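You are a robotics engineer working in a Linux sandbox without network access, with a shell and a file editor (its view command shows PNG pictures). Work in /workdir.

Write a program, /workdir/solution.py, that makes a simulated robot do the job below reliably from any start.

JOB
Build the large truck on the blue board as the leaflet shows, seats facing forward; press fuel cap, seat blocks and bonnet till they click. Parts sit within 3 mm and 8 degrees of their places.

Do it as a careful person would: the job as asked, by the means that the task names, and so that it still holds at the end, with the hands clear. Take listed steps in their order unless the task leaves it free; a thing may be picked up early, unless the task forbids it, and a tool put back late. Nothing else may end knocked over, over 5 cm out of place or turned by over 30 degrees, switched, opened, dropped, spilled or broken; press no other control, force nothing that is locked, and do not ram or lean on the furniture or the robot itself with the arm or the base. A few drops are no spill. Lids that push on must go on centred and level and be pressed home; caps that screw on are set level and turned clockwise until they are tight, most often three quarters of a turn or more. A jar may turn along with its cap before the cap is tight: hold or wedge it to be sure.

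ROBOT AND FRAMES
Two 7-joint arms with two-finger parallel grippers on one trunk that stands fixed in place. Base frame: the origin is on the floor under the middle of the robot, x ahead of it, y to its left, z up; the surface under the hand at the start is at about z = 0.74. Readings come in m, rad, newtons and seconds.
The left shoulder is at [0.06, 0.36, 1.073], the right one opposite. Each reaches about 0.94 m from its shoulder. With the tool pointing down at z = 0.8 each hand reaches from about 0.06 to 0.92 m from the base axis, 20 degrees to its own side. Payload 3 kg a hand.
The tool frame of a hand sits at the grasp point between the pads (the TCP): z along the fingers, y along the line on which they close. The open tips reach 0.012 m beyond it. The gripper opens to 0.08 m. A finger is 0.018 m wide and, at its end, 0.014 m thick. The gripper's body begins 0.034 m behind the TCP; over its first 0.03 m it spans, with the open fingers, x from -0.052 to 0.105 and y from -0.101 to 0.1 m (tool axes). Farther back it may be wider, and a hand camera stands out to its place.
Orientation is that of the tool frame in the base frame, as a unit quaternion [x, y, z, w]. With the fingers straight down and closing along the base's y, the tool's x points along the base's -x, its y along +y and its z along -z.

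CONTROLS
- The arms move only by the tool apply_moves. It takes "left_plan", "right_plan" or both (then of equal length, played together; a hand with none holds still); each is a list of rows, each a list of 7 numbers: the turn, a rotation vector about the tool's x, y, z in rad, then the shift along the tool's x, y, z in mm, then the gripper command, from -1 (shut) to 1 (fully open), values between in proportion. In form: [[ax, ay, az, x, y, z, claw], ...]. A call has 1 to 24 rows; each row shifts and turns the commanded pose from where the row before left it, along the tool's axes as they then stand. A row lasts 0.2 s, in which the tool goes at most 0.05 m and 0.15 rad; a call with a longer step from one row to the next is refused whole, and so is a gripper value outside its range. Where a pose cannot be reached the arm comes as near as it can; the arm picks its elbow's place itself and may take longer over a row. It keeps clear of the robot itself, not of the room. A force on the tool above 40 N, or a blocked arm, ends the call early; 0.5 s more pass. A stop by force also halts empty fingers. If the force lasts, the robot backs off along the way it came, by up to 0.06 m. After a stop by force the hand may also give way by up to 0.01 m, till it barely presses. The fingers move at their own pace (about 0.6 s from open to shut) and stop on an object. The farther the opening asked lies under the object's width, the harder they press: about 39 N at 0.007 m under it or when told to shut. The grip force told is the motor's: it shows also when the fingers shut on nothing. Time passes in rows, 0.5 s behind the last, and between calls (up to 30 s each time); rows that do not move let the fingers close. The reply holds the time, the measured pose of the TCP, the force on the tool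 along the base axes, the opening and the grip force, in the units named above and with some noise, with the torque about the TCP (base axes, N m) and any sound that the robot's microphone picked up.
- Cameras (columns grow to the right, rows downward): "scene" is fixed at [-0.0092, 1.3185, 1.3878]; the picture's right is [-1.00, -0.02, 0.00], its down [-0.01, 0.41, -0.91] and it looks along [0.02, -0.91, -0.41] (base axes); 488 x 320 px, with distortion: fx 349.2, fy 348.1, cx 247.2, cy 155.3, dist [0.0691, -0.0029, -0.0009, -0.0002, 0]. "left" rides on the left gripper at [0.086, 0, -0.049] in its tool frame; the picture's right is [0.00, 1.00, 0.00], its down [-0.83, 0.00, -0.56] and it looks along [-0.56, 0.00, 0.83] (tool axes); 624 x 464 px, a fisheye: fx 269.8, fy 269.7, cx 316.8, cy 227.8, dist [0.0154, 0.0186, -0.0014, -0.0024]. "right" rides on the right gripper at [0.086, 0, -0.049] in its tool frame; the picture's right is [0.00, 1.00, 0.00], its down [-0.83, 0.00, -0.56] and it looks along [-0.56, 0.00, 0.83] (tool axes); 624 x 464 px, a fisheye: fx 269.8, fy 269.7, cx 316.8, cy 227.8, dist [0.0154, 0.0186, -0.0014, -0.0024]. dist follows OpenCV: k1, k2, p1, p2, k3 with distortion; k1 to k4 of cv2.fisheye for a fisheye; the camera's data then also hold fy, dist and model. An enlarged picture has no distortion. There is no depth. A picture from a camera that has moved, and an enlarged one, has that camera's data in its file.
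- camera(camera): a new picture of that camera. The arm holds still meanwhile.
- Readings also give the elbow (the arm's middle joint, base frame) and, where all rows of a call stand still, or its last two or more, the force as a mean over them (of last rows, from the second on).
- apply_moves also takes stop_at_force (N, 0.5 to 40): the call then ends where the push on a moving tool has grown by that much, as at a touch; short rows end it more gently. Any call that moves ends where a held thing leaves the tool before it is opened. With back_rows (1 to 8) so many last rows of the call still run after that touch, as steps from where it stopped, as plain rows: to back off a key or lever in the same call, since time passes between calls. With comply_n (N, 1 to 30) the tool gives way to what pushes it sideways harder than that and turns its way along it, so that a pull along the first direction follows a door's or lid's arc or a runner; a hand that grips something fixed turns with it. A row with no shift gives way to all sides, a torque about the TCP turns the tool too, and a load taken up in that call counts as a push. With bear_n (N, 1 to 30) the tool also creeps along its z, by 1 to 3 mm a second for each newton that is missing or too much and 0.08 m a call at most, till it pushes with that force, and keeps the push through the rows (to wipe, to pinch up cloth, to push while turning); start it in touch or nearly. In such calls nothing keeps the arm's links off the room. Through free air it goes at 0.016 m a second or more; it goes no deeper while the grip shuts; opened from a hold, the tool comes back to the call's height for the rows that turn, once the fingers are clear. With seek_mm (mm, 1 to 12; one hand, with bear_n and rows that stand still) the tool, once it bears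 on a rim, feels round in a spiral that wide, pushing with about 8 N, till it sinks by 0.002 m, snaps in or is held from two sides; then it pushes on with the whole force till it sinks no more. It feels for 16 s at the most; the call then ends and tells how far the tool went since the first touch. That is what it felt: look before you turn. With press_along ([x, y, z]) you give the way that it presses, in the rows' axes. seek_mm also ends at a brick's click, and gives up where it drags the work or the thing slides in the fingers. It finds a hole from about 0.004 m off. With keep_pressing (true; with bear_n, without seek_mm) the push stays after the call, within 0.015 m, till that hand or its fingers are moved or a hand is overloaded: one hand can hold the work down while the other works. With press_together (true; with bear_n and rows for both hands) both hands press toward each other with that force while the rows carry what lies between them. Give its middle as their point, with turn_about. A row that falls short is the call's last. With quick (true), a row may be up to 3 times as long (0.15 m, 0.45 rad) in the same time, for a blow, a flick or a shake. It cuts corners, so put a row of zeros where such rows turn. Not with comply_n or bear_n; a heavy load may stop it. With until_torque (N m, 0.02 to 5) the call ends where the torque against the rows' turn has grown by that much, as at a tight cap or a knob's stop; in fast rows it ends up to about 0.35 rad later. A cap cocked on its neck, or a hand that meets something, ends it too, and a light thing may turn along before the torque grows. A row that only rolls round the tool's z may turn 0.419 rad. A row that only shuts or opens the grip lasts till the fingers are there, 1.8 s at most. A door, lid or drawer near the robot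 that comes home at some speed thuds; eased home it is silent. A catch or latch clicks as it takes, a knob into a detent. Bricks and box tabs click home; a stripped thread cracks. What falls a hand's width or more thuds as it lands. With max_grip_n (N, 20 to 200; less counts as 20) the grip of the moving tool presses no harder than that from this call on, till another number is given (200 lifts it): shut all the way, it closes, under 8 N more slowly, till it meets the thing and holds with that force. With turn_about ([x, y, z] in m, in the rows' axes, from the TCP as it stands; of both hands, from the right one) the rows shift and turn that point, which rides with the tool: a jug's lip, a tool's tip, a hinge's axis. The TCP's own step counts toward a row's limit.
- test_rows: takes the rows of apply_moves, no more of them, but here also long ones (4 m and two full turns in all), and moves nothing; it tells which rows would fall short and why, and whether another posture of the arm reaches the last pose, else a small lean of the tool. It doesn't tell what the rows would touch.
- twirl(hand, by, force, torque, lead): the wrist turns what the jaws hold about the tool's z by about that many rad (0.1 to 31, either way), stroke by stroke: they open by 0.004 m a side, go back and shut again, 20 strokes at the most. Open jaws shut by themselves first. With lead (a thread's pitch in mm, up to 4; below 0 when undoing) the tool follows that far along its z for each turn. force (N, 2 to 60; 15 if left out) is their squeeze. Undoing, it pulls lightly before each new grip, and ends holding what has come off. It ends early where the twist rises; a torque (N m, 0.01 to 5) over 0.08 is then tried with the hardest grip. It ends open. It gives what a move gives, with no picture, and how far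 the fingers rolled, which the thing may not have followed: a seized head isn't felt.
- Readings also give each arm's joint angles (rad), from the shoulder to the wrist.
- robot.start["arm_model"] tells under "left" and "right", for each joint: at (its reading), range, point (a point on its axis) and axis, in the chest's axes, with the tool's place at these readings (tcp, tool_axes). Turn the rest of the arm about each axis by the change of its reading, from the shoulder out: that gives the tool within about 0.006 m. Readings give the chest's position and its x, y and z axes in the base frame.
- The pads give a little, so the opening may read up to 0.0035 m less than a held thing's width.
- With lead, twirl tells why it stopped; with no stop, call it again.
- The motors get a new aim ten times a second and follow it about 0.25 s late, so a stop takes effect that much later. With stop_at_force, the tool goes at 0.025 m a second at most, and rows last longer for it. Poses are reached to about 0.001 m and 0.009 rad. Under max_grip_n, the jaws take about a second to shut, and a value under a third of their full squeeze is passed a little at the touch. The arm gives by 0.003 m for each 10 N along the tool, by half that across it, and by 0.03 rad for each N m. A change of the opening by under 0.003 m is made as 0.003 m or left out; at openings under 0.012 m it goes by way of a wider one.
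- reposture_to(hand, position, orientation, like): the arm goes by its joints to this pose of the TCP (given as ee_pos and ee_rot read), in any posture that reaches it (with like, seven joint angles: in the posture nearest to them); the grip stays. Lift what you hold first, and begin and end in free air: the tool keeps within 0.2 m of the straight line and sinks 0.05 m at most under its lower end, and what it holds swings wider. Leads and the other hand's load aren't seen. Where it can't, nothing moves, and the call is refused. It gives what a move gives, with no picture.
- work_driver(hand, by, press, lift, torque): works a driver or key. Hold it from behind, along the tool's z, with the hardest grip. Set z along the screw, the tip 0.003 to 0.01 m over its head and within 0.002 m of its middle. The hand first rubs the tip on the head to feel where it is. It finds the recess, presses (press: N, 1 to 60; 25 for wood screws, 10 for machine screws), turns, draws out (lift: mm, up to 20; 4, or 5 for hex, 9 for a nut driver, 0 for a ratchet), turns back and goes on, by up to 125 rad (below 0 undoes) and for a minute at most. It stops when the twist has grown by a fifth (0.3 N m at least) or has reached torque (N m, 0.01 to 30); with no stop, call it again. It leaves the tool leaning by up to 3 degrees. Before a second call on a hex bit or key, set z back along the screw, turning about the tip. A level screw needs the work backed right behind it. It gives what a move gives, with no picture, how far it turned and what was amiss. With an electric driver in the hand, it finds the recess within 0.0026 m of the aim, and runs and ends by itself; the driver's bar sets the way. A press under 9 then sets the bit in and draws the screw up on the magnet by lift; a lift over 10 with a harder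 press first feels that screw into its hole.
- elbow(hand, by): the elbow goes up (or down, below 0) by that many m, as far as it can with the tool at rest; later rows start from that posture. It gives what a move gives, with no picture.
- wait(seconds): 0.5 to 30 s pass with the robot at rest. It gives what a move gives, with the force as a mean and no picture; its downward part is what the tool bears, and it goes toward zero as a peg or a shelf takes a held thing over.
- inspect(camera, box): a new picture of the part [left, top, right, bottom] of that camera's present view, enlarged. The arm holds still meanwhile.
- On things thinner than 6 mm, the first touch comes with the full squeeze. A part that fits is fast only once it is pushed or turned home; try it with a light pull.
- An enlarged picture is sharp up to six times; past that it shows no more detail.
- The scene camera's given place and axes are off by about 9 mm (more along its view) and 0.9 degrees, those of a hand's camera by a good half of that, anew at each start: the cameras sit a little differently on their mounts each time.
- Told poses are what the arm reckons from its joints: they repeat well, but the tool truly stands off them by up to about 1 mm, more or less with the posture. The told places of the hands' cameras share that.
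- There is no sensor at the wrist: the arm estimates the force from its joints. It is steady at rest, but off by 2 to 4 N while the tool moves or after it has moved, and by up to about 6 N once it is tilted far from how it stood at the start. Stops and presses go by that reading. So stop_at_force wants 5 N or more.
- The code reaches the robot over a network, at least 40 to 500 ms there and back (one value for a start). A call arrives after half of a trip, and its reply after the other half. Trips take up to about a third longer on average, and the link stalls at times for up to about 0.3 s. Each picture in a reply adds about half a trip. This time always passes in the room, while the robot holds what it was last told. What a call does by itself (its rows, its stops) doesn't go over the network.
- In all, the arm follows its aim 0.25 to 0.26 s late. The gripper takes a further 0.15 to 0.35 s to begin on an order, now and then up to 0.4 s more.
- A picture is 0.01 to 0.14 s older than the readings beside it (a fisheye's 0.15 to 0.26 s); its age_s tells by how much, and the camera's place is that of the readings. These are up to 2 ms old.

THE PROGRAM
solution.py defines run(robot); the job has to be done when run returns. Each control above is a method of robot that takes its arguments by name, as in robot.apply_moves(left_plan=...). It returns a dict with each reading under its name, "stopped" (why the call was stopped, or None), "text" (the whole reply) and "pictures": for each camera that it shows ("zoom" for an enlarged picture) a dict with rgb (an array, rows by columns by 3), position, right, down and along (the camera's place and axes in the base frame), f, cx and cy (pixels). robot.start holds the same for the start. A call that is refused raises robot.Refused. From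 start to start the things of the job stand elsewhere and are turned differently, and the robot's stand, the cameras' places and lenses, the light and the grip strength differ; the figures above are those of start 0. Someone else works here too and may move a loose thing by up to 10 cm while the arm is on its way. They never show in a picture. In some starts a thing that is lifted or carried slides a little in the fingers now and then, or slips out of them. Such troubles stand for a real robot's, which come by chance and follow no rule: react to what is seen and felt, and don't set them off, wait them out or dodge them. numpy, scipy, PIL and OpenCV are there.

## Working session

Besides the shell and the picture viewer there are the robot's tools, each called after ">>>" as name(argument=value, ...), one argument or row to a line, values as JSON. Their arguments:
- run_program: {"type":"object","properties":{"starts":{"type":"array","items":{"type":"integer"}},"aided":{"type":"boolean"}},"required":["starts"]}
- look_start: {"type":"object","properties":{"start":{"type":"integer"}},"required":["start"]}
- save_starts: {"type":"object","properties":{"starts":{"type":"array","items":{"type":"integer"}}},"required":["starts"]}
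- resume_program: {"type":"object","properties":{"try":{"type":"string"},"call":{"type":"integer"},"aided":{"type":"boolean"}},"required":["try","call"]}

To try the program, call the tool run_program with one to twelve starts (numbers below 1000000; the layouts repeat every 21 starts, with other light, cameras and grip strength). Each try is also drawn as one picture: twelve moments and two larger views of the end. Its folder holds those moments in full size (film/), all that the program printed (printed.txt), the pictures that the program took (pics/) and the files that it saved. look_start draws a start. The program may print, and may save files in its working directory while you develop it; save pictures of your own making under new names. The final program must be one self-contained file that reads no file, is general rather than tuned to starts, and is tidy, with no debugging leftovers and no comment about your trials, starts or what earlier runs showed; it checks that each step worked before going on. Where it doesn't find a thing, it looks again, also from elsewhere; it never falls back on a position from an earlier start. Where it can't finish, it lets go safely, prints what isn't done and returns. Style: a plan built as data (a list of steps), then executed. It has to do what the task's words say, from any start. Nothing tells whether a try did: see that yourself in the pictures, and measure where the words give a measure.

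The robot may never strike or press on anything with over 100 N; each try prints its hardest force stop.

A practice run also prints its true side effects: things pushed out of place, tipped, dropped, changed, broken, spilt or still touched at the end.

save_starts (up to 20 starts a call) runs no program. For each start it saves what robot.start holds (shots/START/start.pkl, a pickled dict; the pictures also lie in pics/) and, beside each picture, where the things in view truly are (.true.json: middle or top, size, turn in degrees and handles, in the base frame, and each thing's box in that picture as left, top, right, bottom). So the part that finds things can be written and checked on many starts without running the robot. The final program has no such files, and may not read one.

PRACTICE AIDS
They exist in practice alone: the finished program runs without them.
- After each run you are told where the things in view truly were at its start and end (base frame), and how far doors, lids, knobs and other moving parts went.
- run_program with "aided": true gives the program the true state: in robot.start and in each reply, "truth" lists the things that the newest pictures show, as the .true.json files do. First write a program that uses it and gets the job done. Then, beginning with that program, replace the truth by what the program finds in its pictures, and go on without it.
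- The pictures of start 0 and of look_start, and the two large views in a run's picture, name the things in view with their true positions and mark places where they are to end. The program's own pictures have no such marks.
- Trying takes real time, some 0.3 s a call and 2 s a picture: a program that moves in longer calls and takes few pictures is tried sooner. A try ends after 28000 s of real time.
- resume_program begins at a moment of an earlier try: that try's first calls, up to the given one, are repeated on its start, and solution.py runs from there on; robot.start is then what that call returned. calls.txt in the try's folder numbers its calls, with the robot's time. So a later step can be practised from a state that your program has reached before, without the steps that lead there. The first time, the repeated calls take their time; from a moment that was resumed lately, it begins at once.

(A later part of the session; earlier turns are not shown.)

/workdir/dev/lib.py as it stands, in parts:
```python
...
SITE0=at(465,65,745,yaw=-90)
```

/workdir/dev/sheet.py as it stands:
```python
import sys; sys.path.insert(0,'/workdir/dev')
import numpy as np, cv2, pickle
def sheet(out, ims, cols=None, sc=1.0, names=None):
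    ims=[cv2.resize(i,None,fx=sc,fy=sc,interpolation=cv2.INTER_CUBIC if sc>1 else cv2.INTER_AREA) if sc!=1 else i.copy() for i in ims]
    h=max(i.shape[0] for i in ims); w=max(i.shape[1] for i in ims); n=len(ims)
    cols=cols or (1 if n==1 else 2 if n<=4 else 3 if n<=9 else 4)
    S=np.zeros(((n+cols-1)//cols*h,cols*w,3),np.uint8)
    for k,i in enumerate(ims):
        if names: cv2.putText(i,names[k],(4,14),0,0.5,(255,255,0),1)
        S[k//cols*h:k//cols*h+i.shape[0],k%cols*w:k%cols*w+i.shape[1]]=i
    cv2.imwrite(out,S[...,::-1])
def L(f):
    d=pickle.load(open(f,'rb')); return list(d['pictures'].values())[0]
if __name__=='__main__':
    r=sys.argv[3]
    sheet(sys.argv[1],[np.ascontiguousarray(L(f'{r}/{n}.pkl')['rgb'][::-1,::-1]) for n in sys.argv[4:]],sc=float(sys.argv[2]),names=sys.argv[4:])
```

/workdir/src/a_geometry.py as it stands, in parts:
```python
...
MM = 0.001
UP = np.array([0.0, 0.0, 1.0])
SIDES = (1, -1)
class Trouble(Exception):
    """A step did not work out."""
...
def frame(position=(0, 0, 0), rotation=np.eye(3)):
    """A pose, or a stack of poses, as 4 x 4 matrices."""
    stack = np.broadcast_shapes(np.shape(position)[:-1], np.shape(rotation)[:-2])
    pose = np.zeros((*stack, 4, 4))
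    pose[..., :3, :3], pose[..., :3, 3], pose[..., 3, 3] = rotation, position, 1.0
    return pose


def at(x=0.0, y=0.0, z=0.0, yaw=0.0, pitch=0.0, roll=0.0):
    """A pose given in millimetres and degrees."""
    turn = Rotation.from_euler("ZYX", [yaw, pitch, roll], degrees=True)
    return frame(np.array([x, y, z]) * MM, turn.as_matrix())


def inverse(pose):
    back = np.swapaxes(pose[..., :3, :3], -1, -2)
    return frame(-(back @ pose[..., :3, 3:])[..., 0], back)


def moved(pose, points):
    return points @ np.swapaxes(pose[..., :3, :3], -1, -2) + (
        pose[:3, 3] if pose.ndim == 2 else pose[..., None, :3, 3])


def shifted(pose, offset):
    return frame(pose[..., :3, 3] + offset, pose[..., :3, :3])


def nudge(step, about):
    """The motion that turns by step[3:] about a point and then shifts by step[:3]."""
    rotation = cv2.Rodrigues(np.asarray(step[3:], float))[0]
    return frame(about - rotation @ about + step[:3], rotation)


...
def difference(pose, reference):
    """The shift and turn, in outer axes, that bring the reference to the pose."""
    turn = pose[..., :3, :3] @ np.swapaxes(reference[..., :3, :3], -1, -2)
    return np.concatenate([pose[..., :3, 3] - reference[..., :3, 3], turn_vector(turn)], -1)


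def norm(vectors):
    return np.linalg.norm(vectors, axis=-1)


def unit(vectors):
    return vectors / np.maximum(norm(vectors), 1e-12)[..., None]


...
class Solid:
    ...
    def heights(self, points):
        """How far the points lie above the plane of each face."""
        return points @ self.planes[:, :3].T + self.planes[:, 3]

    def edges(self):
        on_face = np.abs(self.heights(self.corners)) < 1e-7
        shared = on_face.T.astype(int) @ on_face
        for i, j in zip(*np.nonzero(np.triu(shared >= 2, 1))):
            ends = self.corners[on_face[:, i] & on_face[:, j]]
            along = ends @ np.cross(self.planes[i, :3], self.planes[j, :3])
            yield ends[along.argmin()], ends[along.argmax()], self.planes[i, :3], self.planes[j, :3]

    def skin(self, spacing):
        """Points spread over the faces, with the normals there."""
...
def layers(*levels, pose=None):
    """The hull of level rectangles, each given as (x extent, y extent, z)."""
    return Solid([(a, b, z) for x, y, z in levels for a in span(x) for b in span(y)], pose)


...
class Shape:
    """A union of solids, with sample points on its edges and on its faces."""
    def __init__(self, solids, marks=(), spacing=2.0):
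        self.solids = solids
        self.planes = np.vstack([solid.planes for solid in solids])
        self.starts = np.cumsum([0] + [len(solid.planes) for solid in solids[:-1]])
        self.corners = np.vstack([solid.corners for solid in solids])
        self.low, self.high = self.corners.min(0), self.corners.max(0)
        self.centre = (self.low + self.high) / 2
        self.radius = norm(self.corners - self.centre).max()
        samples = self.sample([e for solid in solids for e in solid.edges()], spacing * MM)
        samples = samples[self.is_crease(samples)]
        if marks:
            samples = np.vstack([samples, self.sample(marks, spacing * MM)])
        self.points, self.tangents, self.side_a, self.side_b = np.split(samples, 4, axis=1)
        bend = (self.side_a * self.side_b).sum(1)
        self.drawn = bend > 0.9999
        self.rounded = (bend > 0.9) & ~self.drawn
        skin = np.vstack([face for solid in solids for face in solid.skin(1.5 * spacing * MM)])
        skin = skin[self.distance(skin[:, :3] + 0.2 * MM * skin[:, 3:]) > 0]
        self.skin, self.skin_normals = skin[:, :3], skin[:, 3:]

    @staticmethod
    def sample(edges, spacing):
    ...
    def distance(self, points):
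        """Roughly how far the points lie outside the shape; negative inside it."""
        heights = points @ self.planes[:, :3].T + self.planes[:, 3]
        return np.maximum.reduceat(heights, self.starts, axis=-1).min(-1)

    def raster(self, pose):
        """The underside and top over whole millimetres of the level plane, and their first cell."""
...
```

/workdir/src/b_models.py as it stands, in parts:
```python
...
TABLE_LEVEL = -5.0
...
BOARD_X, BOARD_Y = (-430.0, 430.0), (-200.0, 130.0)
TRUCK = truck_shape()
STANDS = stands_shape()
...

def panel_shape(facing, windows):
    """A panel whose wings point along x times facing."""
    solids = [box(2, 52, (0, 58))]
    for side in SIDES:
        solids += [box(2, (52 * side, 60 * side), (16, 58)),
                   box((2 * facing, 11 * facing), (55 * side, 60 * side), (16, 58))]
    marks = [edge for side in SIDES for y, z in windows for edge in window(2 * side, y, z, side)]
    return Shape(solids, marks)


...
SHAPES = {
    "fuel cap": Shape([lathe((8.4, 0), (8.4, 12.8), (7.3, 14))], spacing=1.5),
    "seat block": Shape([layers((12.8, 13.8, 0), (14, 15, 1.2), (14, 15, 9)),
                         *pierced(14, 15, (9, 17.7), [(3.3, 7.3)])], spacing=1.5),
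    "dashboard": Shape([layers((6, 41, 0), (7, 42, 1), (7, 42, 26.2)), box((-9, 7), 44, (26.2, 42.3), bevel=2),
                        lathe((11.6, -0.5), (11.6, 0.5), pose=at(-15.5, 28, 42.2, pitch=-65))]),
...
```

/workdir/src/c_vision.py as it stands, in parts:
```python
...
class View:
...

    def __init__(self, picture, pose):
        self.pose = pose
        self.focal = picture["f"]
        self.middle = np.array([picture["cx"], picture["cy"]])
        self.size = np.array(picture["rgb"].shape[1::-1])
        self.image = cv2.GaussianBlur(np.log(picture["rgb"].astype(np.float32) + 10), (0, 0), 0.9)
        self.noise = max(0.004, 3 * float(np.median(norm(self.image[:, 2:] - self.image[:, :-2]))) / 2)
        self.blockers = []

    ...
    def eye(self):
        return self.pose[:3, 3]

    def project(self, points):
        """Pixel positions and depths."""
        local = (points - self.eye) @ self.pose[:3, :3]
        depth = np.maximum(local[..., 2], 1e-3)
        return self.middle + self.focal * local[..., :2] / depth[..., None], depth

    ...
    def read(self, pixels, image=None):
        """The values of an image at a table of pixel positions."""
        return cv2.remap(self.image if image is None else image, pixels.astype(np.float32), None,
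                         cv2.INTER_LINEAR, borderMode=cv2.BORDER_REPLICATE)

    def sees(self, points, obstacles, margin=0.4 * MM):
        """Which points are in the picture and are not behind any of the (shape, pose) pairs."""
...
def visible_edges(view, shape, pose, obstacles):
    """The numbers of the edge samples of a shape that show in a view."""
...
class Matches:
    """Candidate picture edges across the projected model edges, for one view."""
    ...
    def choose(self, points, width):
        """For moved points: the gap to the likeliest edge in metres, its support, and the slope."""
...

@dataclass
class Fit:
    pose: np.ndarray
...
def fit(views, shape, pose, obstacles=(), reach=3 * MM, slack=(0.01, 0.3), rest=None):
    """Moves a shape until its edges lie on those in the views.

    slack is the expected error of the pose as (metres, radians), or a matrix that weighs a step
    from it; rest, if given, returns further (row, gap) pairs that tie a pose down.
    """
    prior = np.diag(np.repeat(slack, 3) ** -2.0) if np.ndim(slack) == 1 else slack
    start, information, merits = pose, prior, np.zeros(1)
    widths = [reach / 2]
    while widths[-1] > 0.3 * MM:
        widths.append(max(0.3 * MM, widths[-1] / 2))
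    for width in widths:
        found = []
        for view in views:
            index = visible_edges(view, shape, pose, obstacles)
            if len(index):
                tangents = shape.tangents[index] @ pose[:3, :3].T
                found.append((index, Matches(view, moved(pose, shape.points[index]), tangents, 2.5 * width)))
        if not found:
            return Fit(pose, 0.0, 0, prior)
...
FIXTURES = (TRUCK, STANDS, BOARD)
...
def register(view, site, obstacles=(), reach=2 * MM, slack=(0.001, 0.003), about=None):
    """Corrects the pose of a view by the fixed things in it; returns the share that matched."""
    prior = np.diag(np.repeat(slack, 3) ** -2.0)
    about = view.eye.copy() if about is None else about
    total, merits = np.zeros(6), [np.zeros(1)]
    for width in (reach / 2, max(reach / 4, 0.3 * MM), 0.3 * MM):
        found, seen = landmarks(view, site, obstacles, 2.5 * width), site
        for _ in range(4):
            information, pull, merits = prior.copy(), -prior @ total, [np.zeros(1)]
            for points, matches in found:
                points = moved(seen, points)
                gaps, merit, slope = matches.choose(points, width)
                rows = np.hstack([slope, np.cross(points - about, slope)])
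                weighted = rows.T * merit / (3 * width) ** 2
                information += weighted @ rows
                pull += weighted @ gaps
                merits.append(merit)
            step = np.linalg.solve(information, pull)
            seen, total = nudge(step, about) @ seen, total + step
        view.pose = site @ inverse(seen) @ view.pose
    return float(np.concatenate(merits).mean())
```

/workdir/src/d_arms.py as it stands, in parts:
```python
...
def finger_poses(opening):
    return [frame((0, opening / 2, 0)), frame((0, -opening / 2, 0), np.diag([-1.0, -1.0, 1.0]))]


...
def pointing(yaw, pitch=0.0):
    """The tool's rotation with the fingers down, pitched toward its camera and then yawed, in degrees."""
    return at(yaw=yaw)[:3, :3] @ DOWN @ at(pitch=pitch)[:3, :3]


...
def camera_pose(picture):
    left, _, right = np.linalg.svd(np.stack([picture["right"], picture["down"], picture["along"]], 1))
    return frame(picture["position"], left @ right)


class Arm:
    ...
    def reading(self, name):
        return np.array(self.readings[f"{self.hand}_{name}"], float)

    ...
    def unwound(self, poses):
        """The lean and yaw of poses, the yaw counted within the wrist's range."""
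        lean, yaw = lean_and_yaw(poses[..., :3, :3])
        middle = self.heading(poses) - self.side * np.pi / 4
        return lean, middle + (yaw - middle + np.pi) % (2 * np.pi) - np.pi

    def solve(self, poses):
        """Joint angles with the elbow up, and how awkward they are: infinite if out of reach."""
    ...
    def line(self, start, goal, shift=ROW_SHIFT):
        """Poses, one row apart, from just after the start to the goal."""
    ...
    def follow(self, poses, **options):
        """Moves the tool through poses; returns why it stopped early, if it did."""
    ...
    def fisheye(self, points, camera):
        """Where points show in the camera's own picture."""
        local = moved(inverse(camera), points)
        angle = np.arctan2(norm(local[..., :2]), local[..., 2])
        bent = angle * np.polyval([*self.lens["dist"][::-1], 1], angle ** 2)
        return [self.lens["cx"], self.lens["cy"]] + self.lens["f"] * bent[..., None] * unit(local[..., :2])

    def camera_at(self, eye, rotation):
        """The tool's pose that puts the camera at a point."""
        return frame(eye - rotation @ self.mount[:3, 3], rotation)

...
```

```bash
cd /workdir; cat > src/e_scene.py <<'E'


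# ---------------------------------------------------------------- what is where, and moving through it

class Relief:
    """A height map of the scene, kept with several safety margins."""
    MARGINS = np.array([0, 1, 2, 4, 8, 20])
    SIZE = np.array([900, 1400])

    def __init__(self, site, rasters):
        self.first = np.round(site[:2, 3] / MM).astype(int) - [400, 700]
        self.table = site[2, 3] + TABLE_LEVEL * MM
        self.heights = np.full(self.SIZE, self.table, np.float32)
        for _, top, first in rasters:
            start = first - self.first
            low, high = np.clip(start, 0, self.SIZE), np.clip(start + top.shape, 0, self.SIZE)
            if (high > low).all():
                window = self.heights[low[0]:high[0], low[1]:high[1]]
                np.maximum(window, top[low[0] - start[0]:high[0] - start[0], low[1] - start[1]:high[1] - start[1]], window)
        kernels = [cv2.getStructuringElement(form, (3, 3)) for form in (cv2.MORPH_CROSS, cv2.MORPH_RECT)]
        grown, self.levels = self.heights, []
        for margin in range(1, self.MARGINS[-1] + 1):
            grown = cv2.dilate(grown, kernels[margin % 2])
            if margin in self.MARGINS:
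                self.levels.append((grown + 0.8 * margin * MM).ravel())

    def cells(self, points):
        x, y = (np.clip((points[..., k] / MM + 0.5).astype(int) - self.first[k] - (points[..., k] < 0), 0, self.SIZE[k] - 1)
                for k in (0, 1))
        return x * self.SIZE[1] + y

    def height(self, points):
        return self.heights.ravel()[self.cells(points)]

    def room(self, points):
        """The margin in millimetres that each set of points keeps."""
        cells = self.cells(points)
        return self.MARGINS[sum((level[cells] <= points[..., 2]).all(-1).astype(int) for level in self.levels)]


@dataclass(eq=False)
class Part:
    kind: str
    pose: np.ndarray = None
    built: bool = False
    failures: int = 0

    @property
    def shape(self):
        return SHAPES[self.kind]

    @property
    def centre(self):
        return moved(self.pose, self.shape.centre)


class Scene:
    """The fixed things, the parts and the arms. A part has no pose while it is held or lost."""
    BALL = LINK_RADIUS * np.vstack([np.eye(3), -np.eye(3), unit(np.array(list(itertools.product(SIDES, SIDES, [-1.0]))))])

    def __init__(self, robot):
        readings = dict(robot.start)
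        self.arms = left, right = [Arm(robot, hand, readings) for hand in ("left", "right")]
        left.other, right.other = right, left
        self.site = self.leaflet = None
        self.parts = [Part(kind) for kind, count in COUNTS.items() for _ in range(count)]
        self.rasters = {}

    def loose_things(self, without=None):
        """The parts that lie or are held somewhere known, as (shape, pose) pairs."""
        lying = [(part.shape, part.pose) for part in self.parts if part.pose is not None and part is not without]
        return lying + [(arm.load.shape, arm.pose @ arm.hold) for arm in self.arms if arm.load not in (None, without)]

    def obstacles(self, without=None):
        return [(TRUCK, self.site), (STANDS, self.site), *self.loose_things(without)]

    def relief(self, without=None):
        things = [(shape, self.site) for shape in FIXTURES]
        things.append((LEAFLET_ZONE, self.site) if self.leaflet is None else (LEAFLET, self.leaflet))
        things += [(part.shape, part.pose) for part in self.parts if part.pose is not None and part is not without]
        for shape, pose in things:
            if (shape, pose.tobytes()) not in self.rasters:
                self.rasters[shape, pose.tobytes()] = shape.raster(pose)
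        return Relief(self.site, [self.rasters[shape, pose.tobytes()] for shape, pose in things])

    @staticmethod
    def hand_points(arm, opening=None):
        """Points on the hand and on what it holds, in the tool's frame."""
        fingers = [moved(pose, FINGER_POINTS) for pose in finger_poses(arm.opening if opening is None else opening)]
        load = [moved(arm.hold, arm.load.shape.hull_points)] if arm.load else []
        return np.vstack([PALM_POINTS, *fingers, *load])

    def gap_to_other(self, arm, poses, joints):
        """How near the arm comes to the other one at each pose."""
        other = arm.other
        links, other_links = arm.links(joints), other.links()[0]
        points, other_points = moved(poses, self.hand_points(arm)[::5]), moved(other.pose, self.hand_points(other)[::5])
        gaps = [norm(links[:, :, None] - other_links).min((1, 2)) - 2 * LINK_RADIUS,
                norm(links[:, :, None] - other_points).min((1, 2)) - LINK_RADIUS,
                norm(points[:, :, None] - other_links).min((1, 2)) - LINK_RADIUS]
        bodies = other.bodies() + ([(other.load.shape, other.pose @ other.hold)] if other.load else [])
        return np.min(gaps + [shape.distance(moved(inverse(pose), points)).min(1) for shape, pose in bodies], 0)

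    def arm_is_clear(self, arm, joints, relief):
        return relief.room((arm.links(joints)[:, :, None] + self.BALL).reshape(len(joints), -1, 3)) >= 20

    def route(self, arm, goal, relief, gap):
        """Poses that lead up, across and down to the goal, as low as is safe; None if there are none."""
        start, points = arm.pose, self.hand_points(arm)
        for lift, inward in itertools.product(np.arange(0, 0.32, 0.025), (0, 0.12, -0.12)):
            level = min(start[2, 3], goal[2, 3]) + lift
            first, last = (shifted(pose, max(0, level - pose[2, 3]) * UP) for pose in (start, goal))
            across = arm.line(first, last)
            if inward:
                middle = shifted(across[len(across) // 2], (-inward, 0, 0))
                across = arm.line(first, middle) + arm.line(middle, last)
            checked = np.array([pose for a, b in zip([first, *across], across) for pose in [a, *arm.line(a, b, 15 * MM)]])
            if relief.room(moved(checked, points)).min() < 20:
                continue
            rise = arm.line(start, first, 30 * MM) + [first] if first[2, 3] > start[2, 3] + MM else []
            sink = [last] + arm.line(last, goal, 25 * MM) if last[2, 3] > goal[2, 3] + MM else []
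            poses = np.array(rise + across + sink)
            joints, awkward = arm.solve(poses)
            if np.isfinite(awkward).all() and self.arm_is_clear(arm, joints, relief).all():
                if (self.gap_to_other(arm, poses, joints)[len(rise):] > gap).all():
                    return list(poses)
        return None

    def travel(self, arm, goal, gap=25 * MM, make_way=True):
        """Takes the tool to a pose in free air; the other arm makes way if it has to."""
        poses = self.route(arm, goal, self.relief(), gap)
        if poses is None and make_way and not arm.other.load:
            self.park(arm.other)
            poses = self.route(arm, goal, self.relief(), gap)
        if poses is None:
            raise Trouble(f"the {arm.hand} hand has no clear way")
        stopped = arm.follow(poses + [goal] * 2)
        if stopped:
            raise Trouble(f"the {arm.hand} hand was stopped: {stopped}")
        sag = arm.links(arm.solve(goal[None])[0])[0, 0, 2] - arm.links()[0, 0, 2]
        if sag > 0.06:
            arm.call("elbow", hand=arm.hand, by=float(sag))
        miss = difference(goal, arm.pose)
        if norm(miss[:3]) > 4 * MM or norm(miss[3:]) > 0.04:
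            raise Trouble(f"the {arm.hand} arm fell short")

    def park(self, arm):
        home = frame((0.36, 0.6 * arm.side, self.site[2, 3] + 0.32), pointing(30 * arm.side))
        if norm(difference(home, arm.pose)) > 0.03:
            self.travel(arm, home, gap=5 * MM, make_way=False)

    def look(self, arm, points, without=None):
        """A view of the points from where the arm is, set right by the fixed things in it."""
        view = arm.picture(points)
        told = view.pose
        register(view, self.site, self.loose_things(), reach=3 * MM, about=arm.told[:3, 3])
        arm.error = view.pose @ inverse(told)
        view.blockers = arm.bodies()[1:] + arm.other.bodies()
        return view

    def vantage(self, arms, target, distance, rate):
        """The arm and pose that look at a point best; rate gives the cost of each place for the camera."""
        slants = [(0, 0)] + [(slant, azimuth) for slant in (15, 30, 45, 58) for azimuth in range(0, 360, 30)]
        eyes = target + distance * np.array([at(yaw=azimuth, pitch=slant)[:3, 2] for slant, azimuth in slants])
        rotations = np.array([pointing(yaw, pitch) for yaw in range(0, 360, 30) for pitch in (-15, 0, 20)])
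        rated, relief, choices = np.repeat(rate(eyes), len(rotations)), self.relief(), []
        for arm in arms:
            poses = arm.camera_at(eyes[:, None], rotations).reshape(-1, 4, 4)
            sight = unit((inverse(poses @ arm.mount) @ np.r_[target, 1])[:, :3])
            off_centre = np.hypot(sight[:, 0] / 0.55, (sight[:, 1] + 0.22) / 0.36)
            turn = np.abs(arm.unwound(poses)[1] - arm.unwound(arm.pose)[1])
            cost = rated + 0.5 * off_centre ** 2 + 0.25 * turn + 2 * norm(poses[:, :3, 3] - arm.pose[:3, 3])
            index = np.flatnonzero((off_centre < 1) & (sight[:, 2] > 0) & np.isfinite(cost))
            index = index[relief.room(moved(poses[index], self.hand_points(arm)[::3])) >= 20]
            if len(index):
                joints, awkward = arm.solve(poses[index])
                gap = self.gap_to_other(arm, poses[index], joints)
                usable = self.arm_is_clear(arm, joints, relief) & ((gap > 40 * MM) | (arm.other.load is None))
                cost = np.where(usable, cost[index] + awkward + (gap < 40 * MM), np.inf)
                choices.append((cost.min(), arm, poses[index[cost.argmin()]]))
        cost, arm, pose = min(choices, key=lambda choice: choice[0], default=(np.inf, None, None))
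        if not np.isfinite(cost):
            raise Trouble("no camera gets a view of the place")
        return arm, pose

    def look_from_above(self, target, distance, radius):
        arm, pose = self.vantage([arm for arm in self.arms if not arm.load], target, distance,
                                 lambda eyes: 30 * (1 - unit(eyes - target)[:, 2]))
        self.travel(arm, pose)
        return self.look(arm, target + radius * np.array([(1, 0, 0), (-1, 0, 0), (0, 1, 0), (0, -1, 0)]))
E
cat > src/f_setup.py <<'E'


# ---------------------------------------------------------------- finding the board and trimming the cameras

NOMINAL_BOARD_HEIGHT = 0.745


def board_rim(margin):
    """Points all round the board, a margin in millimetres outside its edge, in the truck's frame."""
    (x0, x1), (y0, y1) = BOARD_X, BOARD_Y
    points = [(x, y, 0) for x in np.linspace(x0 + 15, x1 - 15, 40) for y in (y0 - margin, y1 + margin)]
    points += [(x, y, 0) for y in np.linspace(y0 + 15, y1 - 15, 30) for x in (x0 - margin, x1 + margin)]
    return np.array(points) * MM


def find_board(scene):
    """Finds the site roughly, as the place where the blue ends all round."""
    for reach, height in ((0.42, 1.12), (0.34, 1.2), (0.5, 1.2)):
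        for arm in scene.arms:
            goal = frame((reach, 0.27 * arm.side, height), pointing(0, 15))
            arm.follow(arm.line(arm.pose, shifted(arm.pose, 0.03 * UP)) + arm.line(shifted(arm.pose, 0.03 * UP), goal) + [goal] * 2)
        pictures = [arm.robot.camera(camera=arm.hand)["pictures"][arm.hand] for arm in scene.arms]

        def contrast(sites, margin):
            total = 0
            for arm, picture in zip(scene.arms, pictures):
                colour = cv2.GaussianBlur(np.log(picture["rgb"].astype(np.float32) + 10), (0, 0), 1)
                blue = np.clip((colour[..., 2] - colour[..., 0] - 0.1) / 0.35, 0, 1)
                inner, outer = (cv2.remap(blue, arm.fisheye(moved(sites, board_rim(m)), camera_pose(picture)).astype(np.float32),
                                          None, cv2.INTER_LINEAR) for m in (-margin, margin))
                total = total + (inner * (1 - outer)).mean(1) / 2
            return total

        site = at(550, 0, NOMINAL_BOARD_HEIGHT / MM, yaw=-90)
        for step, count in ((12, 27), (2, 10)):
            grid = np.arange(-count, count + 1) * step * MM
            sites = shifted(site, np.array([(x, y, 0) for x in grid for y in grid]))
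            scores = contrast(sites, max(step, 6))
            site = sites[scores.argmax()]
        if scores.max() > 0.15:
            return site
    raise Trouble("the blue board was not found")


def lock_on(view, site):
    """Registers a view of the truck whose pose may be a centimetre or two off."""
    index = visible_edges(view, TRUCK, site, [])[::2]
    if len(index) < 50:
        return 0.0
    points = moved(site, TRUCK.points[index])
    matches = Matches(view, points, TRUCK.tangents[index] @ site[:3, :3].T, 26 * MM)
    shifts = np.array([(x, y, 0) for x in range(-18, 19, 2) for y in range(-18, 19, 2)]) * MM
    merits = np.array([matches.choose(points + shift, 1.5 * MM)[1].mean() for shift in shifts])
    start, results = view.pose, []
    for shift in shifts[np.argsort(-merits)[:4]]:
        view.pose = shifted(start, -shift)
        results.append((register(view, site, reach=5 * MM, slack=(0.01, 0.02)), view.pose))
    score, view.pose = max(results, key=lambda result: result[0])
    return score


def wood_colour(view, site):
    """The colour that the truck's top has in a view, without its brightness."""
    points = moved(site, TRUCK.skin[(TRUCK.skin_normals[:, 2] > 0.99) & (TRUCK.skin[:, 2] > 60 * MM)])
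    colour = np.median(view.read(view.project(points[view.sees(points, [])])[0][None])[0], 0)
    return colour - colour.mean()


def calibrate(scene):
    """Looks at the truck from several sides to learn the site and how the cameras sit on the hands."""
    sightings, centre = [], moved(scene.site, np.array([0, 0, 0.04]))
    for number, arm in enumerate(scene.arms):
        scene.park(arm.other)
        colours = []
        for yaw, pitch in ((0, 25), (0, -15), (60, 0), (-60, 25), (-110, -15), (-170, 10), (-60, 0), (30, 10)):
            rotation = pointing(yaw * arm.side, pitch)
            pose = arm.camera_at(centre - 0.27 * rotation @ unit(np.array([-0.42, 0, 1])), rotation)
            if (len(colours) >= 4 and (yaw, pitch) in ((-60, 0), (30, 10))) or arm.solve(pose[None])[1][0] > 2.5:
                continue
            try:
                scene.travel(arm, pose)
            except Trouble:
                continue
            view = arm.picture(moved(scene.site, TRUCK.corners))
            told = view.pose
            if lock_on(view, scene.site) > 0.2:
                sightings.append((number, told, view.pose))
                colours.append(wood_colour(view, scene.site))
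        if len(colours) < 2:
            raise Trouble(f"the {arm.hand} camera does not make out the truck")
        arm.white = np.median(colours, 0)

    def corrections(values):
        mounts = [nudge(values[k:k + 6], np.zeros(3)) for k in (0, 6)]
        return mounts, nudge(np.r_[values[12:15], 0, 0, values[15]], centre)

    def misfit(values):
        mounts, site = corrections(values)
        misses = [difference(site @ seen, told @ mounts[number]) for number, told, seen in sightings]
        return np.r_[np.ravel(misses / np.repeat([0.7 * MM, 0.002], 3)), values[:12] / np.tile(np.repeat([5 * MM, 0.01], 3), 2)]

    mounts, site = corrections(least_squares(misfit, np.zeros(16), loss="soft_l1").x)
    scene.site = site @ scene.site
    for arm, mount in zip(scene.arms, mounts):
        arm.mount_error = mount
E
python - <<'E'
s=open('/workdir/src/c_vision.py').read()
s=s.replace("def __init__(self, picture, pose):","def __init__(self, picture, pose, white=0.0):")
s=s.replace("np.log(picture[\"rgb\"].astype(np.float32) + 10), (0, 0), 0.9)\n","np.log(picture[\"rgb\"].astype(np.float32) + 10), (0, 0), 0.9)\n        self.white = white\n")
s=s.replace("""    for width in (reach / 2, max(reach / 4, 0.3 * MM), 0.3 * MM):""","""    for width in narrowing(reach):""")
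s=s.replace("""    widths = [reach / 2]
    while widths[-1] > 0.3 * MM:
        widths.append(max(0.3 * MM, widths[-1] / 2))
    for width in widths:""","""    for width in narrowing(reach):""")
s=s.replace('''@dataclass
class Fit:''','''def narrowing(reach):
    """Ever finer tolerances for matching edges."""
    return np.geomspace(reach / 2, 0.3 * MM, 1 + max(1, round(np.log(reach / (0.6 * MM)) / np.log(2.3))))


@dataclass
class Fit:''')
open('/workdir/src/c_vision.py','w').write(s)
s=open('/workdir/src/a_geometry.py').read()
s=s.replace("""        self.skin, self.skin_normals = skin[:, :3], skin[:, 3:]
""","""        self.skin, self.skin_normals = skin[:, :3], skin[:, 3:]
        self.hull_points = np.vstack([self.corners[ConvexHull(self.corners).vertices], self.points[::3]])
""")
open('/workdir/src/a_geometry.py','w').write(s)
s=open('/workdir/src/b_models.py').read()
s=s.replace('''

def panel_shape''','''LEAFLET = Shape([layers((212, (-3, 175), 0), (212, (145, 175), 265))], spacing=20.0)
LEAFLET_ZONE = Shape([layers((700, (155, 500), TABLE_LEVEL), (700, (305, 500), 262))], spacing=100.0)


def panel_shape''')
s+='''COUNTS = {kind: 4 if kind in ("seat block", "seat", "door") else 1 for kind in SHAPES}
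'''
open('/workdir/src/b_models.py','w').write(s)
E
cat > dev/rec.py <<'E'


# ================================================================ DEV ONLY
import pickle, time, traceback, base64, zlib
_T0 = time.time()
_LOG = open("log.txt", "w")
def log(*a):
    print("[%d %.0fs]" % (Recorder.calls, Recorder.t), *[np.round(x, 2) if isinstance(x, (np.ndarray, float)) else x for x in a], file=_LOG, flush=True)
np.set_printoptions(precision=2, suppress=True, linewidth=200)
def rep(p):
    return np.r_[p[:3, 3] * 1e3, Rotation.from_matrix(p[:3, :3]).as_euler("ZYX", degrees=True)]

class Recorder:
    calls = 0; t = 0.0
    def __init__(self, robot):
        self.robot = robot; self.start = robot.start; self.Refused = robot.Refused
        self.file = open("replies.pkl", "wb"); self.dump("start", {}, robot.start)
    def dump(self, name, kw, reply):
        r = dict(reply)
        if r.get("pictures"):
            r["pictures"] = {k: dict(p, rgb=cv2.imencode(".png", p["rgb"], [cv2.IMWRITE_PNG_COMPRESSION, 1])[1]) for k, p in r["pictures"].items()}
        pickle.dump((name, kw, r), self.file); self.file.flush()
    def __getattr__(self, name):
        def call(**kw):
            try:
                reply = getattr(self.robot, name)(**kw)
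            except self.robot.Refused as e:
                self.dump(name, kw, {"refused": str(e)}); log("REFUSED", name, e); raise
            Recorder.calls += 1; Recorder.t = reply.get("t", Recorder.t)
            self.dump(name, kw, reply)
            return reply
        return call

def _names():
    d = {id(s): k for k, s in SHAPES.items()}
    d.update({id(globals()[k]): k for k in ("TRUCK", "STANDS", "BOARD", "PALM", "FINGER", "LEAFLET")})
    return d
def state_of(scene):
    return dict(site=scene.site, leaflet=scene.leaflet, readings={k: v for k, v in scene.arms[0].readings.items() if k not in ("pictures", "arm_model")},
                parts=[dict(p.__dict__) for p in scene.parts], calls=Recorder.calls,
                arms=[dict({k: getattr(a, k) for k in ("mount", "mount_error", "error", "white", "aim_opening", "hold")}, load=a.load and scene.parts.index(a.load)) for a in scene.arms])
def restore(scene, st, readings=False):
    scene.site, scene.leaflet = st["site"], st["leaflet"]
    if readings: scene.arms[0].readings.update(st["readings"])
    for p, d in zip(scene.parts, st["parts"]): p.__dict__.update(d)
    for a, d in zip(scene.arms, st["arms"]):
        a.__dict__.update(d); a.load = None if d["load"] is None else scene.parts[d["load"]]
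def checkpoint(scene, name):
    pickle.dump(state_of(scene), open("cp_%s.pkl" % name, "wb")); log("checkpoint", name)
def save_view(view, name):
    n = _names()
    pickle.dump(dict(call=Recorder.calls, pose=view.pose, white=view.white, blockers=[(n[id(s)], p) for s, p in view.blockers]), open("view_%s.pkl" % name, "wb"))
E
cat > dev/build.py <<'E'
"""build.py final | build.py dev/main_x.py [checkpoint.pkl]"""
import sys, glob, base64, zlib, pickle
src=''.join(open(f).read() for f in sorted(glob.glob('/workdir/src/*.py')))
if sys.argv[1]=='final':
    src=''.join(l for l in src.splitlines(True) if not l.rstrip().endswith('#dev'))
else:
    src+=open('/workdir/dev/rec.py').read()
    if len(sys.argv)>2:
        st=pickle.load(open(sys.argv[2],'rb')); st['start']=pickle.load(open(sys.argv[2].rsplit('/',1)[0]+'/start_small.pkl','rb')); print('resume at call',st['calls'])
        src+='\nSTATE=pickle.loads(zlib.decompress(base64.b64decode(%r)))\n'%base64.b64encode(zlib.compress(pickle.dumps(st)))
    else: src+='\nSTATE=None\n'
    src+='''
def begin(robot):
    if STATE:
        Recorder.calls = STATE["calls"]
        start = dict(STATE["start"]); start.update({k: v for k, v in STATE["readings"].items()}); start.update({k: v for k, v in robot.start.items() if k not in ("pictures", "arm_model")})
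        start["pictures"] = {k: dict(p, rgb=np.zeros(p["rgb"], np.uint8)) for k, p in start["pictures"].items()}
        rec = Recorder(robot); rec.start = start
        pickle.dump(STATE["start"], open("start_small.pkl", "wb"))
        scene = Scene(rec); restore(scene, STATE)
        return scene
    pickle.dump(dict(robot.start, pictures={k: dict(p, rgb=p["rgb"].shape) for k, p in robot.start["pictures"].items()}), open("start_small.pkl", "wb"))
    return Scene(Recorder(robot))
'''+open(sys.argv[1]).read()
compile(src,'solution.py','exec'); open('/workdir/solution.py','w').write(src); print(len(src.splitlines()),'lines')
E
cat > dev/main_survey.py <<'E'
def run(robot):
    scene = begin(robot)
    t = time.time()
    scene.site = find_board(scene); log("rough", rep(scene.site))
    calibrate(scene); print("site", rep(scene.site), [difference(a.mount_error, np.eye(4)) * 1e3 for a in scene.arms], Recorder.t, time.time() - t)
    checkpoint(scene, "cal")
    k = 0
    for i, x in enumerate((-400, -200, 0, 200, 400)):
        for y in (-140, 90)[::1 if i % 2 else -1]:
            try:
                view = scene.look_from_above(moved(scene.site, np.array([x, y, 0]) * MM), 0.28, 0.17)
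                save_view(view, "s%d" % k); k += 1
                log(x, y, [difference(a.pose, a.told) * 1e3 for a in scene.arms])
            except Trouble as e:
                print(x, y, e)
    checkpoint(scene, "survey")
    print(Recorder.t, time.time() - t, time.process_time())
E
python dev/build.py dev/main_survey.py; cat > /tmp/t.py <<'E'
import sys; sys.path.insert(0,'/workdir/dev')
import time; t=time.time()
from lib import *
print(time.time()-t,len(FINGER_POINTS),len(PALM_POINTS))
class R: start=pickle.load(open('shots/0/start.pkl','rb'))
sc=Scene(R); sc.site=SITE0
for a in sc.arms:
    t=time.time(); print(a.solve(a.told[None]),a.reading('joint angles'),time.time()-t)
    for yaw, pitch in ((0, 25), (0, -15), (60, 0), (-60, 25), (-110, -15), (-170, 10), (-60, 0), (30, 10)):
        rotation = pointing(yaw * a.side, pitch)
        pose = a.camera_at(SITE0[:3,3]+[0,0,.04] - 0.27 * rotation @ unit(np.array([-0.42, 0, 1])), rotation); print(yaw,pitch,*a.solve(pose[None]))
for i in range(2): t=time.time(); r=sc.relief(); print('relief',time.time()-t)
t=time.time(); p=sc.route(a,pose,r,0.02); print(len(p),time.time()-t)
t=time.time(); a,p=sc.vantage(sc.arms,SITE0[:3,3],0.28,lambda eyes: 30 * (1 - unit(eyes - SITE0[:3,3])[:, 2])); print(a.hand,p,time.time()-t)
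E
python /tmp/t.py
```

```text
1138 lines
2.1460657119750977 114 698
(array([[-0.15, -0.16, -0.  ,  2.39, -0.  ,  0.91, -0.15]]), array([0.])) [-0.17 -0.16  0.02  2.39  0.    0.91 -0.15] 0.010020017623901367
0 25 [[0.48 0.35 0.01 1.81 0.2  1.38 0.41]] [0.]
0 -15 [[ 0.75 -0.22 -0.    2.66 -0.35  0.54  1.03]] [0.18]
60 0 [[ 0.67 -0.02 -0.    2.33  0.    0.83  1.71]] [0.22]
-60 25 [[ 0.73  0.39 -0.    1.75 -0.13  1.42 -0.28]] [0.]
-110 -15 [[ 0.41 -0.05  0.02  2.41  0.37  0.79 -1.76]] [0.01]
-170 10 [[ 0.69 -0.1  -0.01  2.46 -0.21  0.68 -2.13]] [0.]
-60 0 [[ 0.61 -0.08 -0.    2.4   0.    0.82 -0.43]] [0.]
30 10 [[0.55 0.03 0.01 2.25 0.19 0.95 0.96]] [0.]
(array([[0.3 , 0.3 , 0.  , 1.76, 0.  , 1.08, 0.3 ]]), array([0.])) [ 0.22  0.3   0.09  1.76 -0.03  1.08  0.33] 0.009786367416381836
0 25 [[0.64 0.57 0.01 1.47 0.26 1.46 0.58]] [0.01]
0 -15 [[ 0.96  0.05 -0.02  2.32 -0.35  0.64  1.21]] [0.01]
60 0 [[ 0.9   0.23 -0.06  2.01  0.02  0.91  1.88]] [0.94]
-60 25 [[ 0.86  0.72 -0.    1.21 -0.08  1.64 -0.18]] [0.06]
-110 -15 [[ 0.63  0.13  0.02  2.2   0.36  0.77 -1.53]] [0.01]
-170 10 [[ 0.88  0.15 -0.01  2.14 -0.21  0.78 -1.96]] [0.]
-60 0 [[ 0.8   0.16  0.    2.1   0.    0.88 -0.25]] [0.]
30 10 [[0.73 0.25 0.01 1.97 0.2  0.99 1.15]] [0.]
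relief 0.11625957489013672
relief 0.026021957397460938
7 0.019787311553955078
right [[-0.94  0.   -0.34  0.53]
 [ 0.    1.    0.    0.07]
 [ 0.34  0.   -0.94  0.95]
 [ 0.    0.    0.    1.  ]] 0.35142946243286133
```

>>> run_program(
  starts=[0,1],
)

```text
start 0: the program ran to its end; ended at 104 s after 50 calls; force stops 0; side effects: none; picture: runs/010_start0/film.png
truly, at the start (base frame, m): black dashboard middle [0.261, 0.241, 0.772], turned 14.0 degrees; green truck seat middle [0.38, 0.478, 0.76], turned 30.0 degrees; green truck seat middle [0.348, 0.263, 0.766], turned -98.0 degrees; green truck seat middle [0.273, -0.137, 0.766], turned -77.0 degrees; green truck seat middle [0.573, 0.12, 0.76], turned 94.0 degrees; grey engine block middle [0.571, -0.311, 0.754], turned 76.0 degrees; truck windscreen middle [0.355, 0.446, 0.774], turned -90.0 degrees; cab back panel middle [0.355, 0.359, 0.774], turned -90.0 degrees; cab door panel middle [0.55, 0.42, 0.781], turned -90.0 degrees; cab door panel middle [0.55, 0.31, 0.781], turned -90.0 degrees; cab door panel middle [0.485, 0.42, 0.781], turned -90.0 degrees; cab door panel middle [0.485, 0.31, 0.781], turned -90.0 degrees; cab roof middle [0.323, -0.284, 0.756], turned -78.0 degrees; large spare tyre middle [0.547, -0.196, 0.755], turned -86.0 degrees; red fuel cap middle [0.27, 0.101, 0.752], turned 36.0 degrees; slotted seat block middle [0.483, -0.302, 0.754], turned -72.0 degrees
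truly, at the end (base frame, m): black dashboard middle [0.261, 0.241, 0.772], turned 14.0 degrees; green truck seat middle [0.38, 0.478, 0.76], turned 30.0 degrees; green truck seat middle [0.348, 0.263, 0.766], turned -98.0 degrees; green truck seat middle [0.273, -0.137, 0.766], turned -77.0 degrees; green truck seat middle [0.573, 0.12, 0.76], turned 94.0 degrees; grey engine block middle [0.571, -0.311, 0.754], turned 76.0 degrees; truck windscreen middle [0.355, 0.446, 0.774], turned -90.0 degrees; cab back panel middle [0.355, 0.359, 0.774], turned -90.0 degrees; cab door panel middle [0.55, 0.42, 0.781], turned -90.0 degrees; cab door panel middle [0.55, 0.31, 0.781], turned -90.0 degrees; cab door panel middle [0.485, 0.42, 0.781], turned -90.0 degrees; cab door panel middle [0.485, 0.31, 0.781], turned -90.0 degrees; cab roof middle [0.323, -0.284, 0.756], turned -78.0 degrees; large spare tyre middle [0.547, -0.196, 0.755], turned -86.0 degrees; red fuel cap middle [0.27, 0.101, 0.752], turned 36.0 degrees; slotted seat block middle [0.483, -0.302, 0.754], turned -72.0 degrees
site [465.58  64.8  744.9  -90.01   0.     0.  ] [array([-1.75, -1.27, -5.51,  1.83, -3.49,  1.21]), array([-0.56,  1.43, -1.16, -0.9 , -2.8 ,  8.57])] 71.9 76.45571565628052
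-200 -140 the right arm fell short
103.6 109.7551863193512 24.375056398

start 1: the program ran to its end; ended at 109 s after 50 calls; force stops 0; side effects: none; picture: runs/010_start1/film.png
truly, at the start (base frame, m): black dashboard middle [0.435, 0.29, 0.772], turned 149.0 degrees; green truck seat middle [0.239, 0.246, 0.755], turned 161.0 degrees; green truck seat middle [0.618, 0.166, 0.755], turned -174.0 degrees; green truck seat middle [0.234, 0.193, 0.755], turned 167.0 degrees; green truck seat middle [0.411, -0.135, 0.765], turned -12.0 degrees; grey engine block middle [0.588, -0.098, 0.754], turned -20.0 degrees; truck windscreen middle [0.355, 0.446, 0.774], turned -90.0 degrees; cab back panel middle [0.355, 0.359, 0.774], turned -90.0 degrees; cab door panel middle [0.55, 0.42, 0.781], turned -90.0 degrees; cab door panel middle [0.55, 0.31, 0.781], turned -90.0 degrees; cab door panel middle [0.485, 0.42, 0.781], turned -90.0 degrees; cab door panel middle [0.485, 0.31, 0.781], turned -90.0 degrees; cab roof middle [0.333, -0.298, 0.756], turned -22.0 degrees; large spare tyre middle [0.485, -0.332, 0.755], turned -173.0 degrees; red fuel cap middle [0.267, 0.028, 0.752], turned -163.0 degrees; slotted seat block middle [0.583, 0.082, 0.754], turned 88.0 degrees
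truly, at the end (base frame, m): black dashboard middle [0.435, 0.29, 0.772], turned 149.0 degrees; green truck seat middle [0.239, 0.246, 0.755], turned 161.0 degrees; green truck seat middle [0.618, 0.166, 0.755], turned -174.0 degrees; green truck seat middle [0.234, 0.193, 0.755], turned 167.0 degrees; green truck seat middle [0.411, -0.135, 0.765], turned -12.0 degrees; grey engine block middle [0.588, -0.098, 0.754], turned -20.0 degrees; truck windscreen middle [0.355, 0.446, 0.774], turned -90.0 degrees; cab back panel middle [0.355, 0.359, 0.774], turned -90.0 degrees; cab door panel middle [0.55, 0.42, 0.781], turned -90.0 degrees; cab door panel middle [0.55, 0.31, 0.781], turned -90.0 degrees; cab door panel middle [0.485, 0.42, 0.781], turned -90.0 degrees; cab door panel middle [0.485, 0.31, 0.781], turned -90.0 degrees; cab roof middle [0.333, -0.298, 0.756], turned -22.0 degrees; large spare tyre middle [0.485, -0.332, 0.755], turned -173.0 degrees; red fuel cap middle [0.267, 0.028, 0.752], turned -163.0 degrees; slotted seat block middle [0.583, 0.082, 0.754], turned 88.0 degrees
site [464.6   64.96 745.49 -90.1    0.     0.  ] [array([ 2.32, -2.31, -6.47, -1.66,  0.9 ,  2.95]), array([ 0.04,  1.51,  0.16,  3.55, -3.4 ,  5.7 ])] 73.9 78.15790629386902
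-200 -140 the right arm fell short
108.3 115.01397490501404 25.021540721
```

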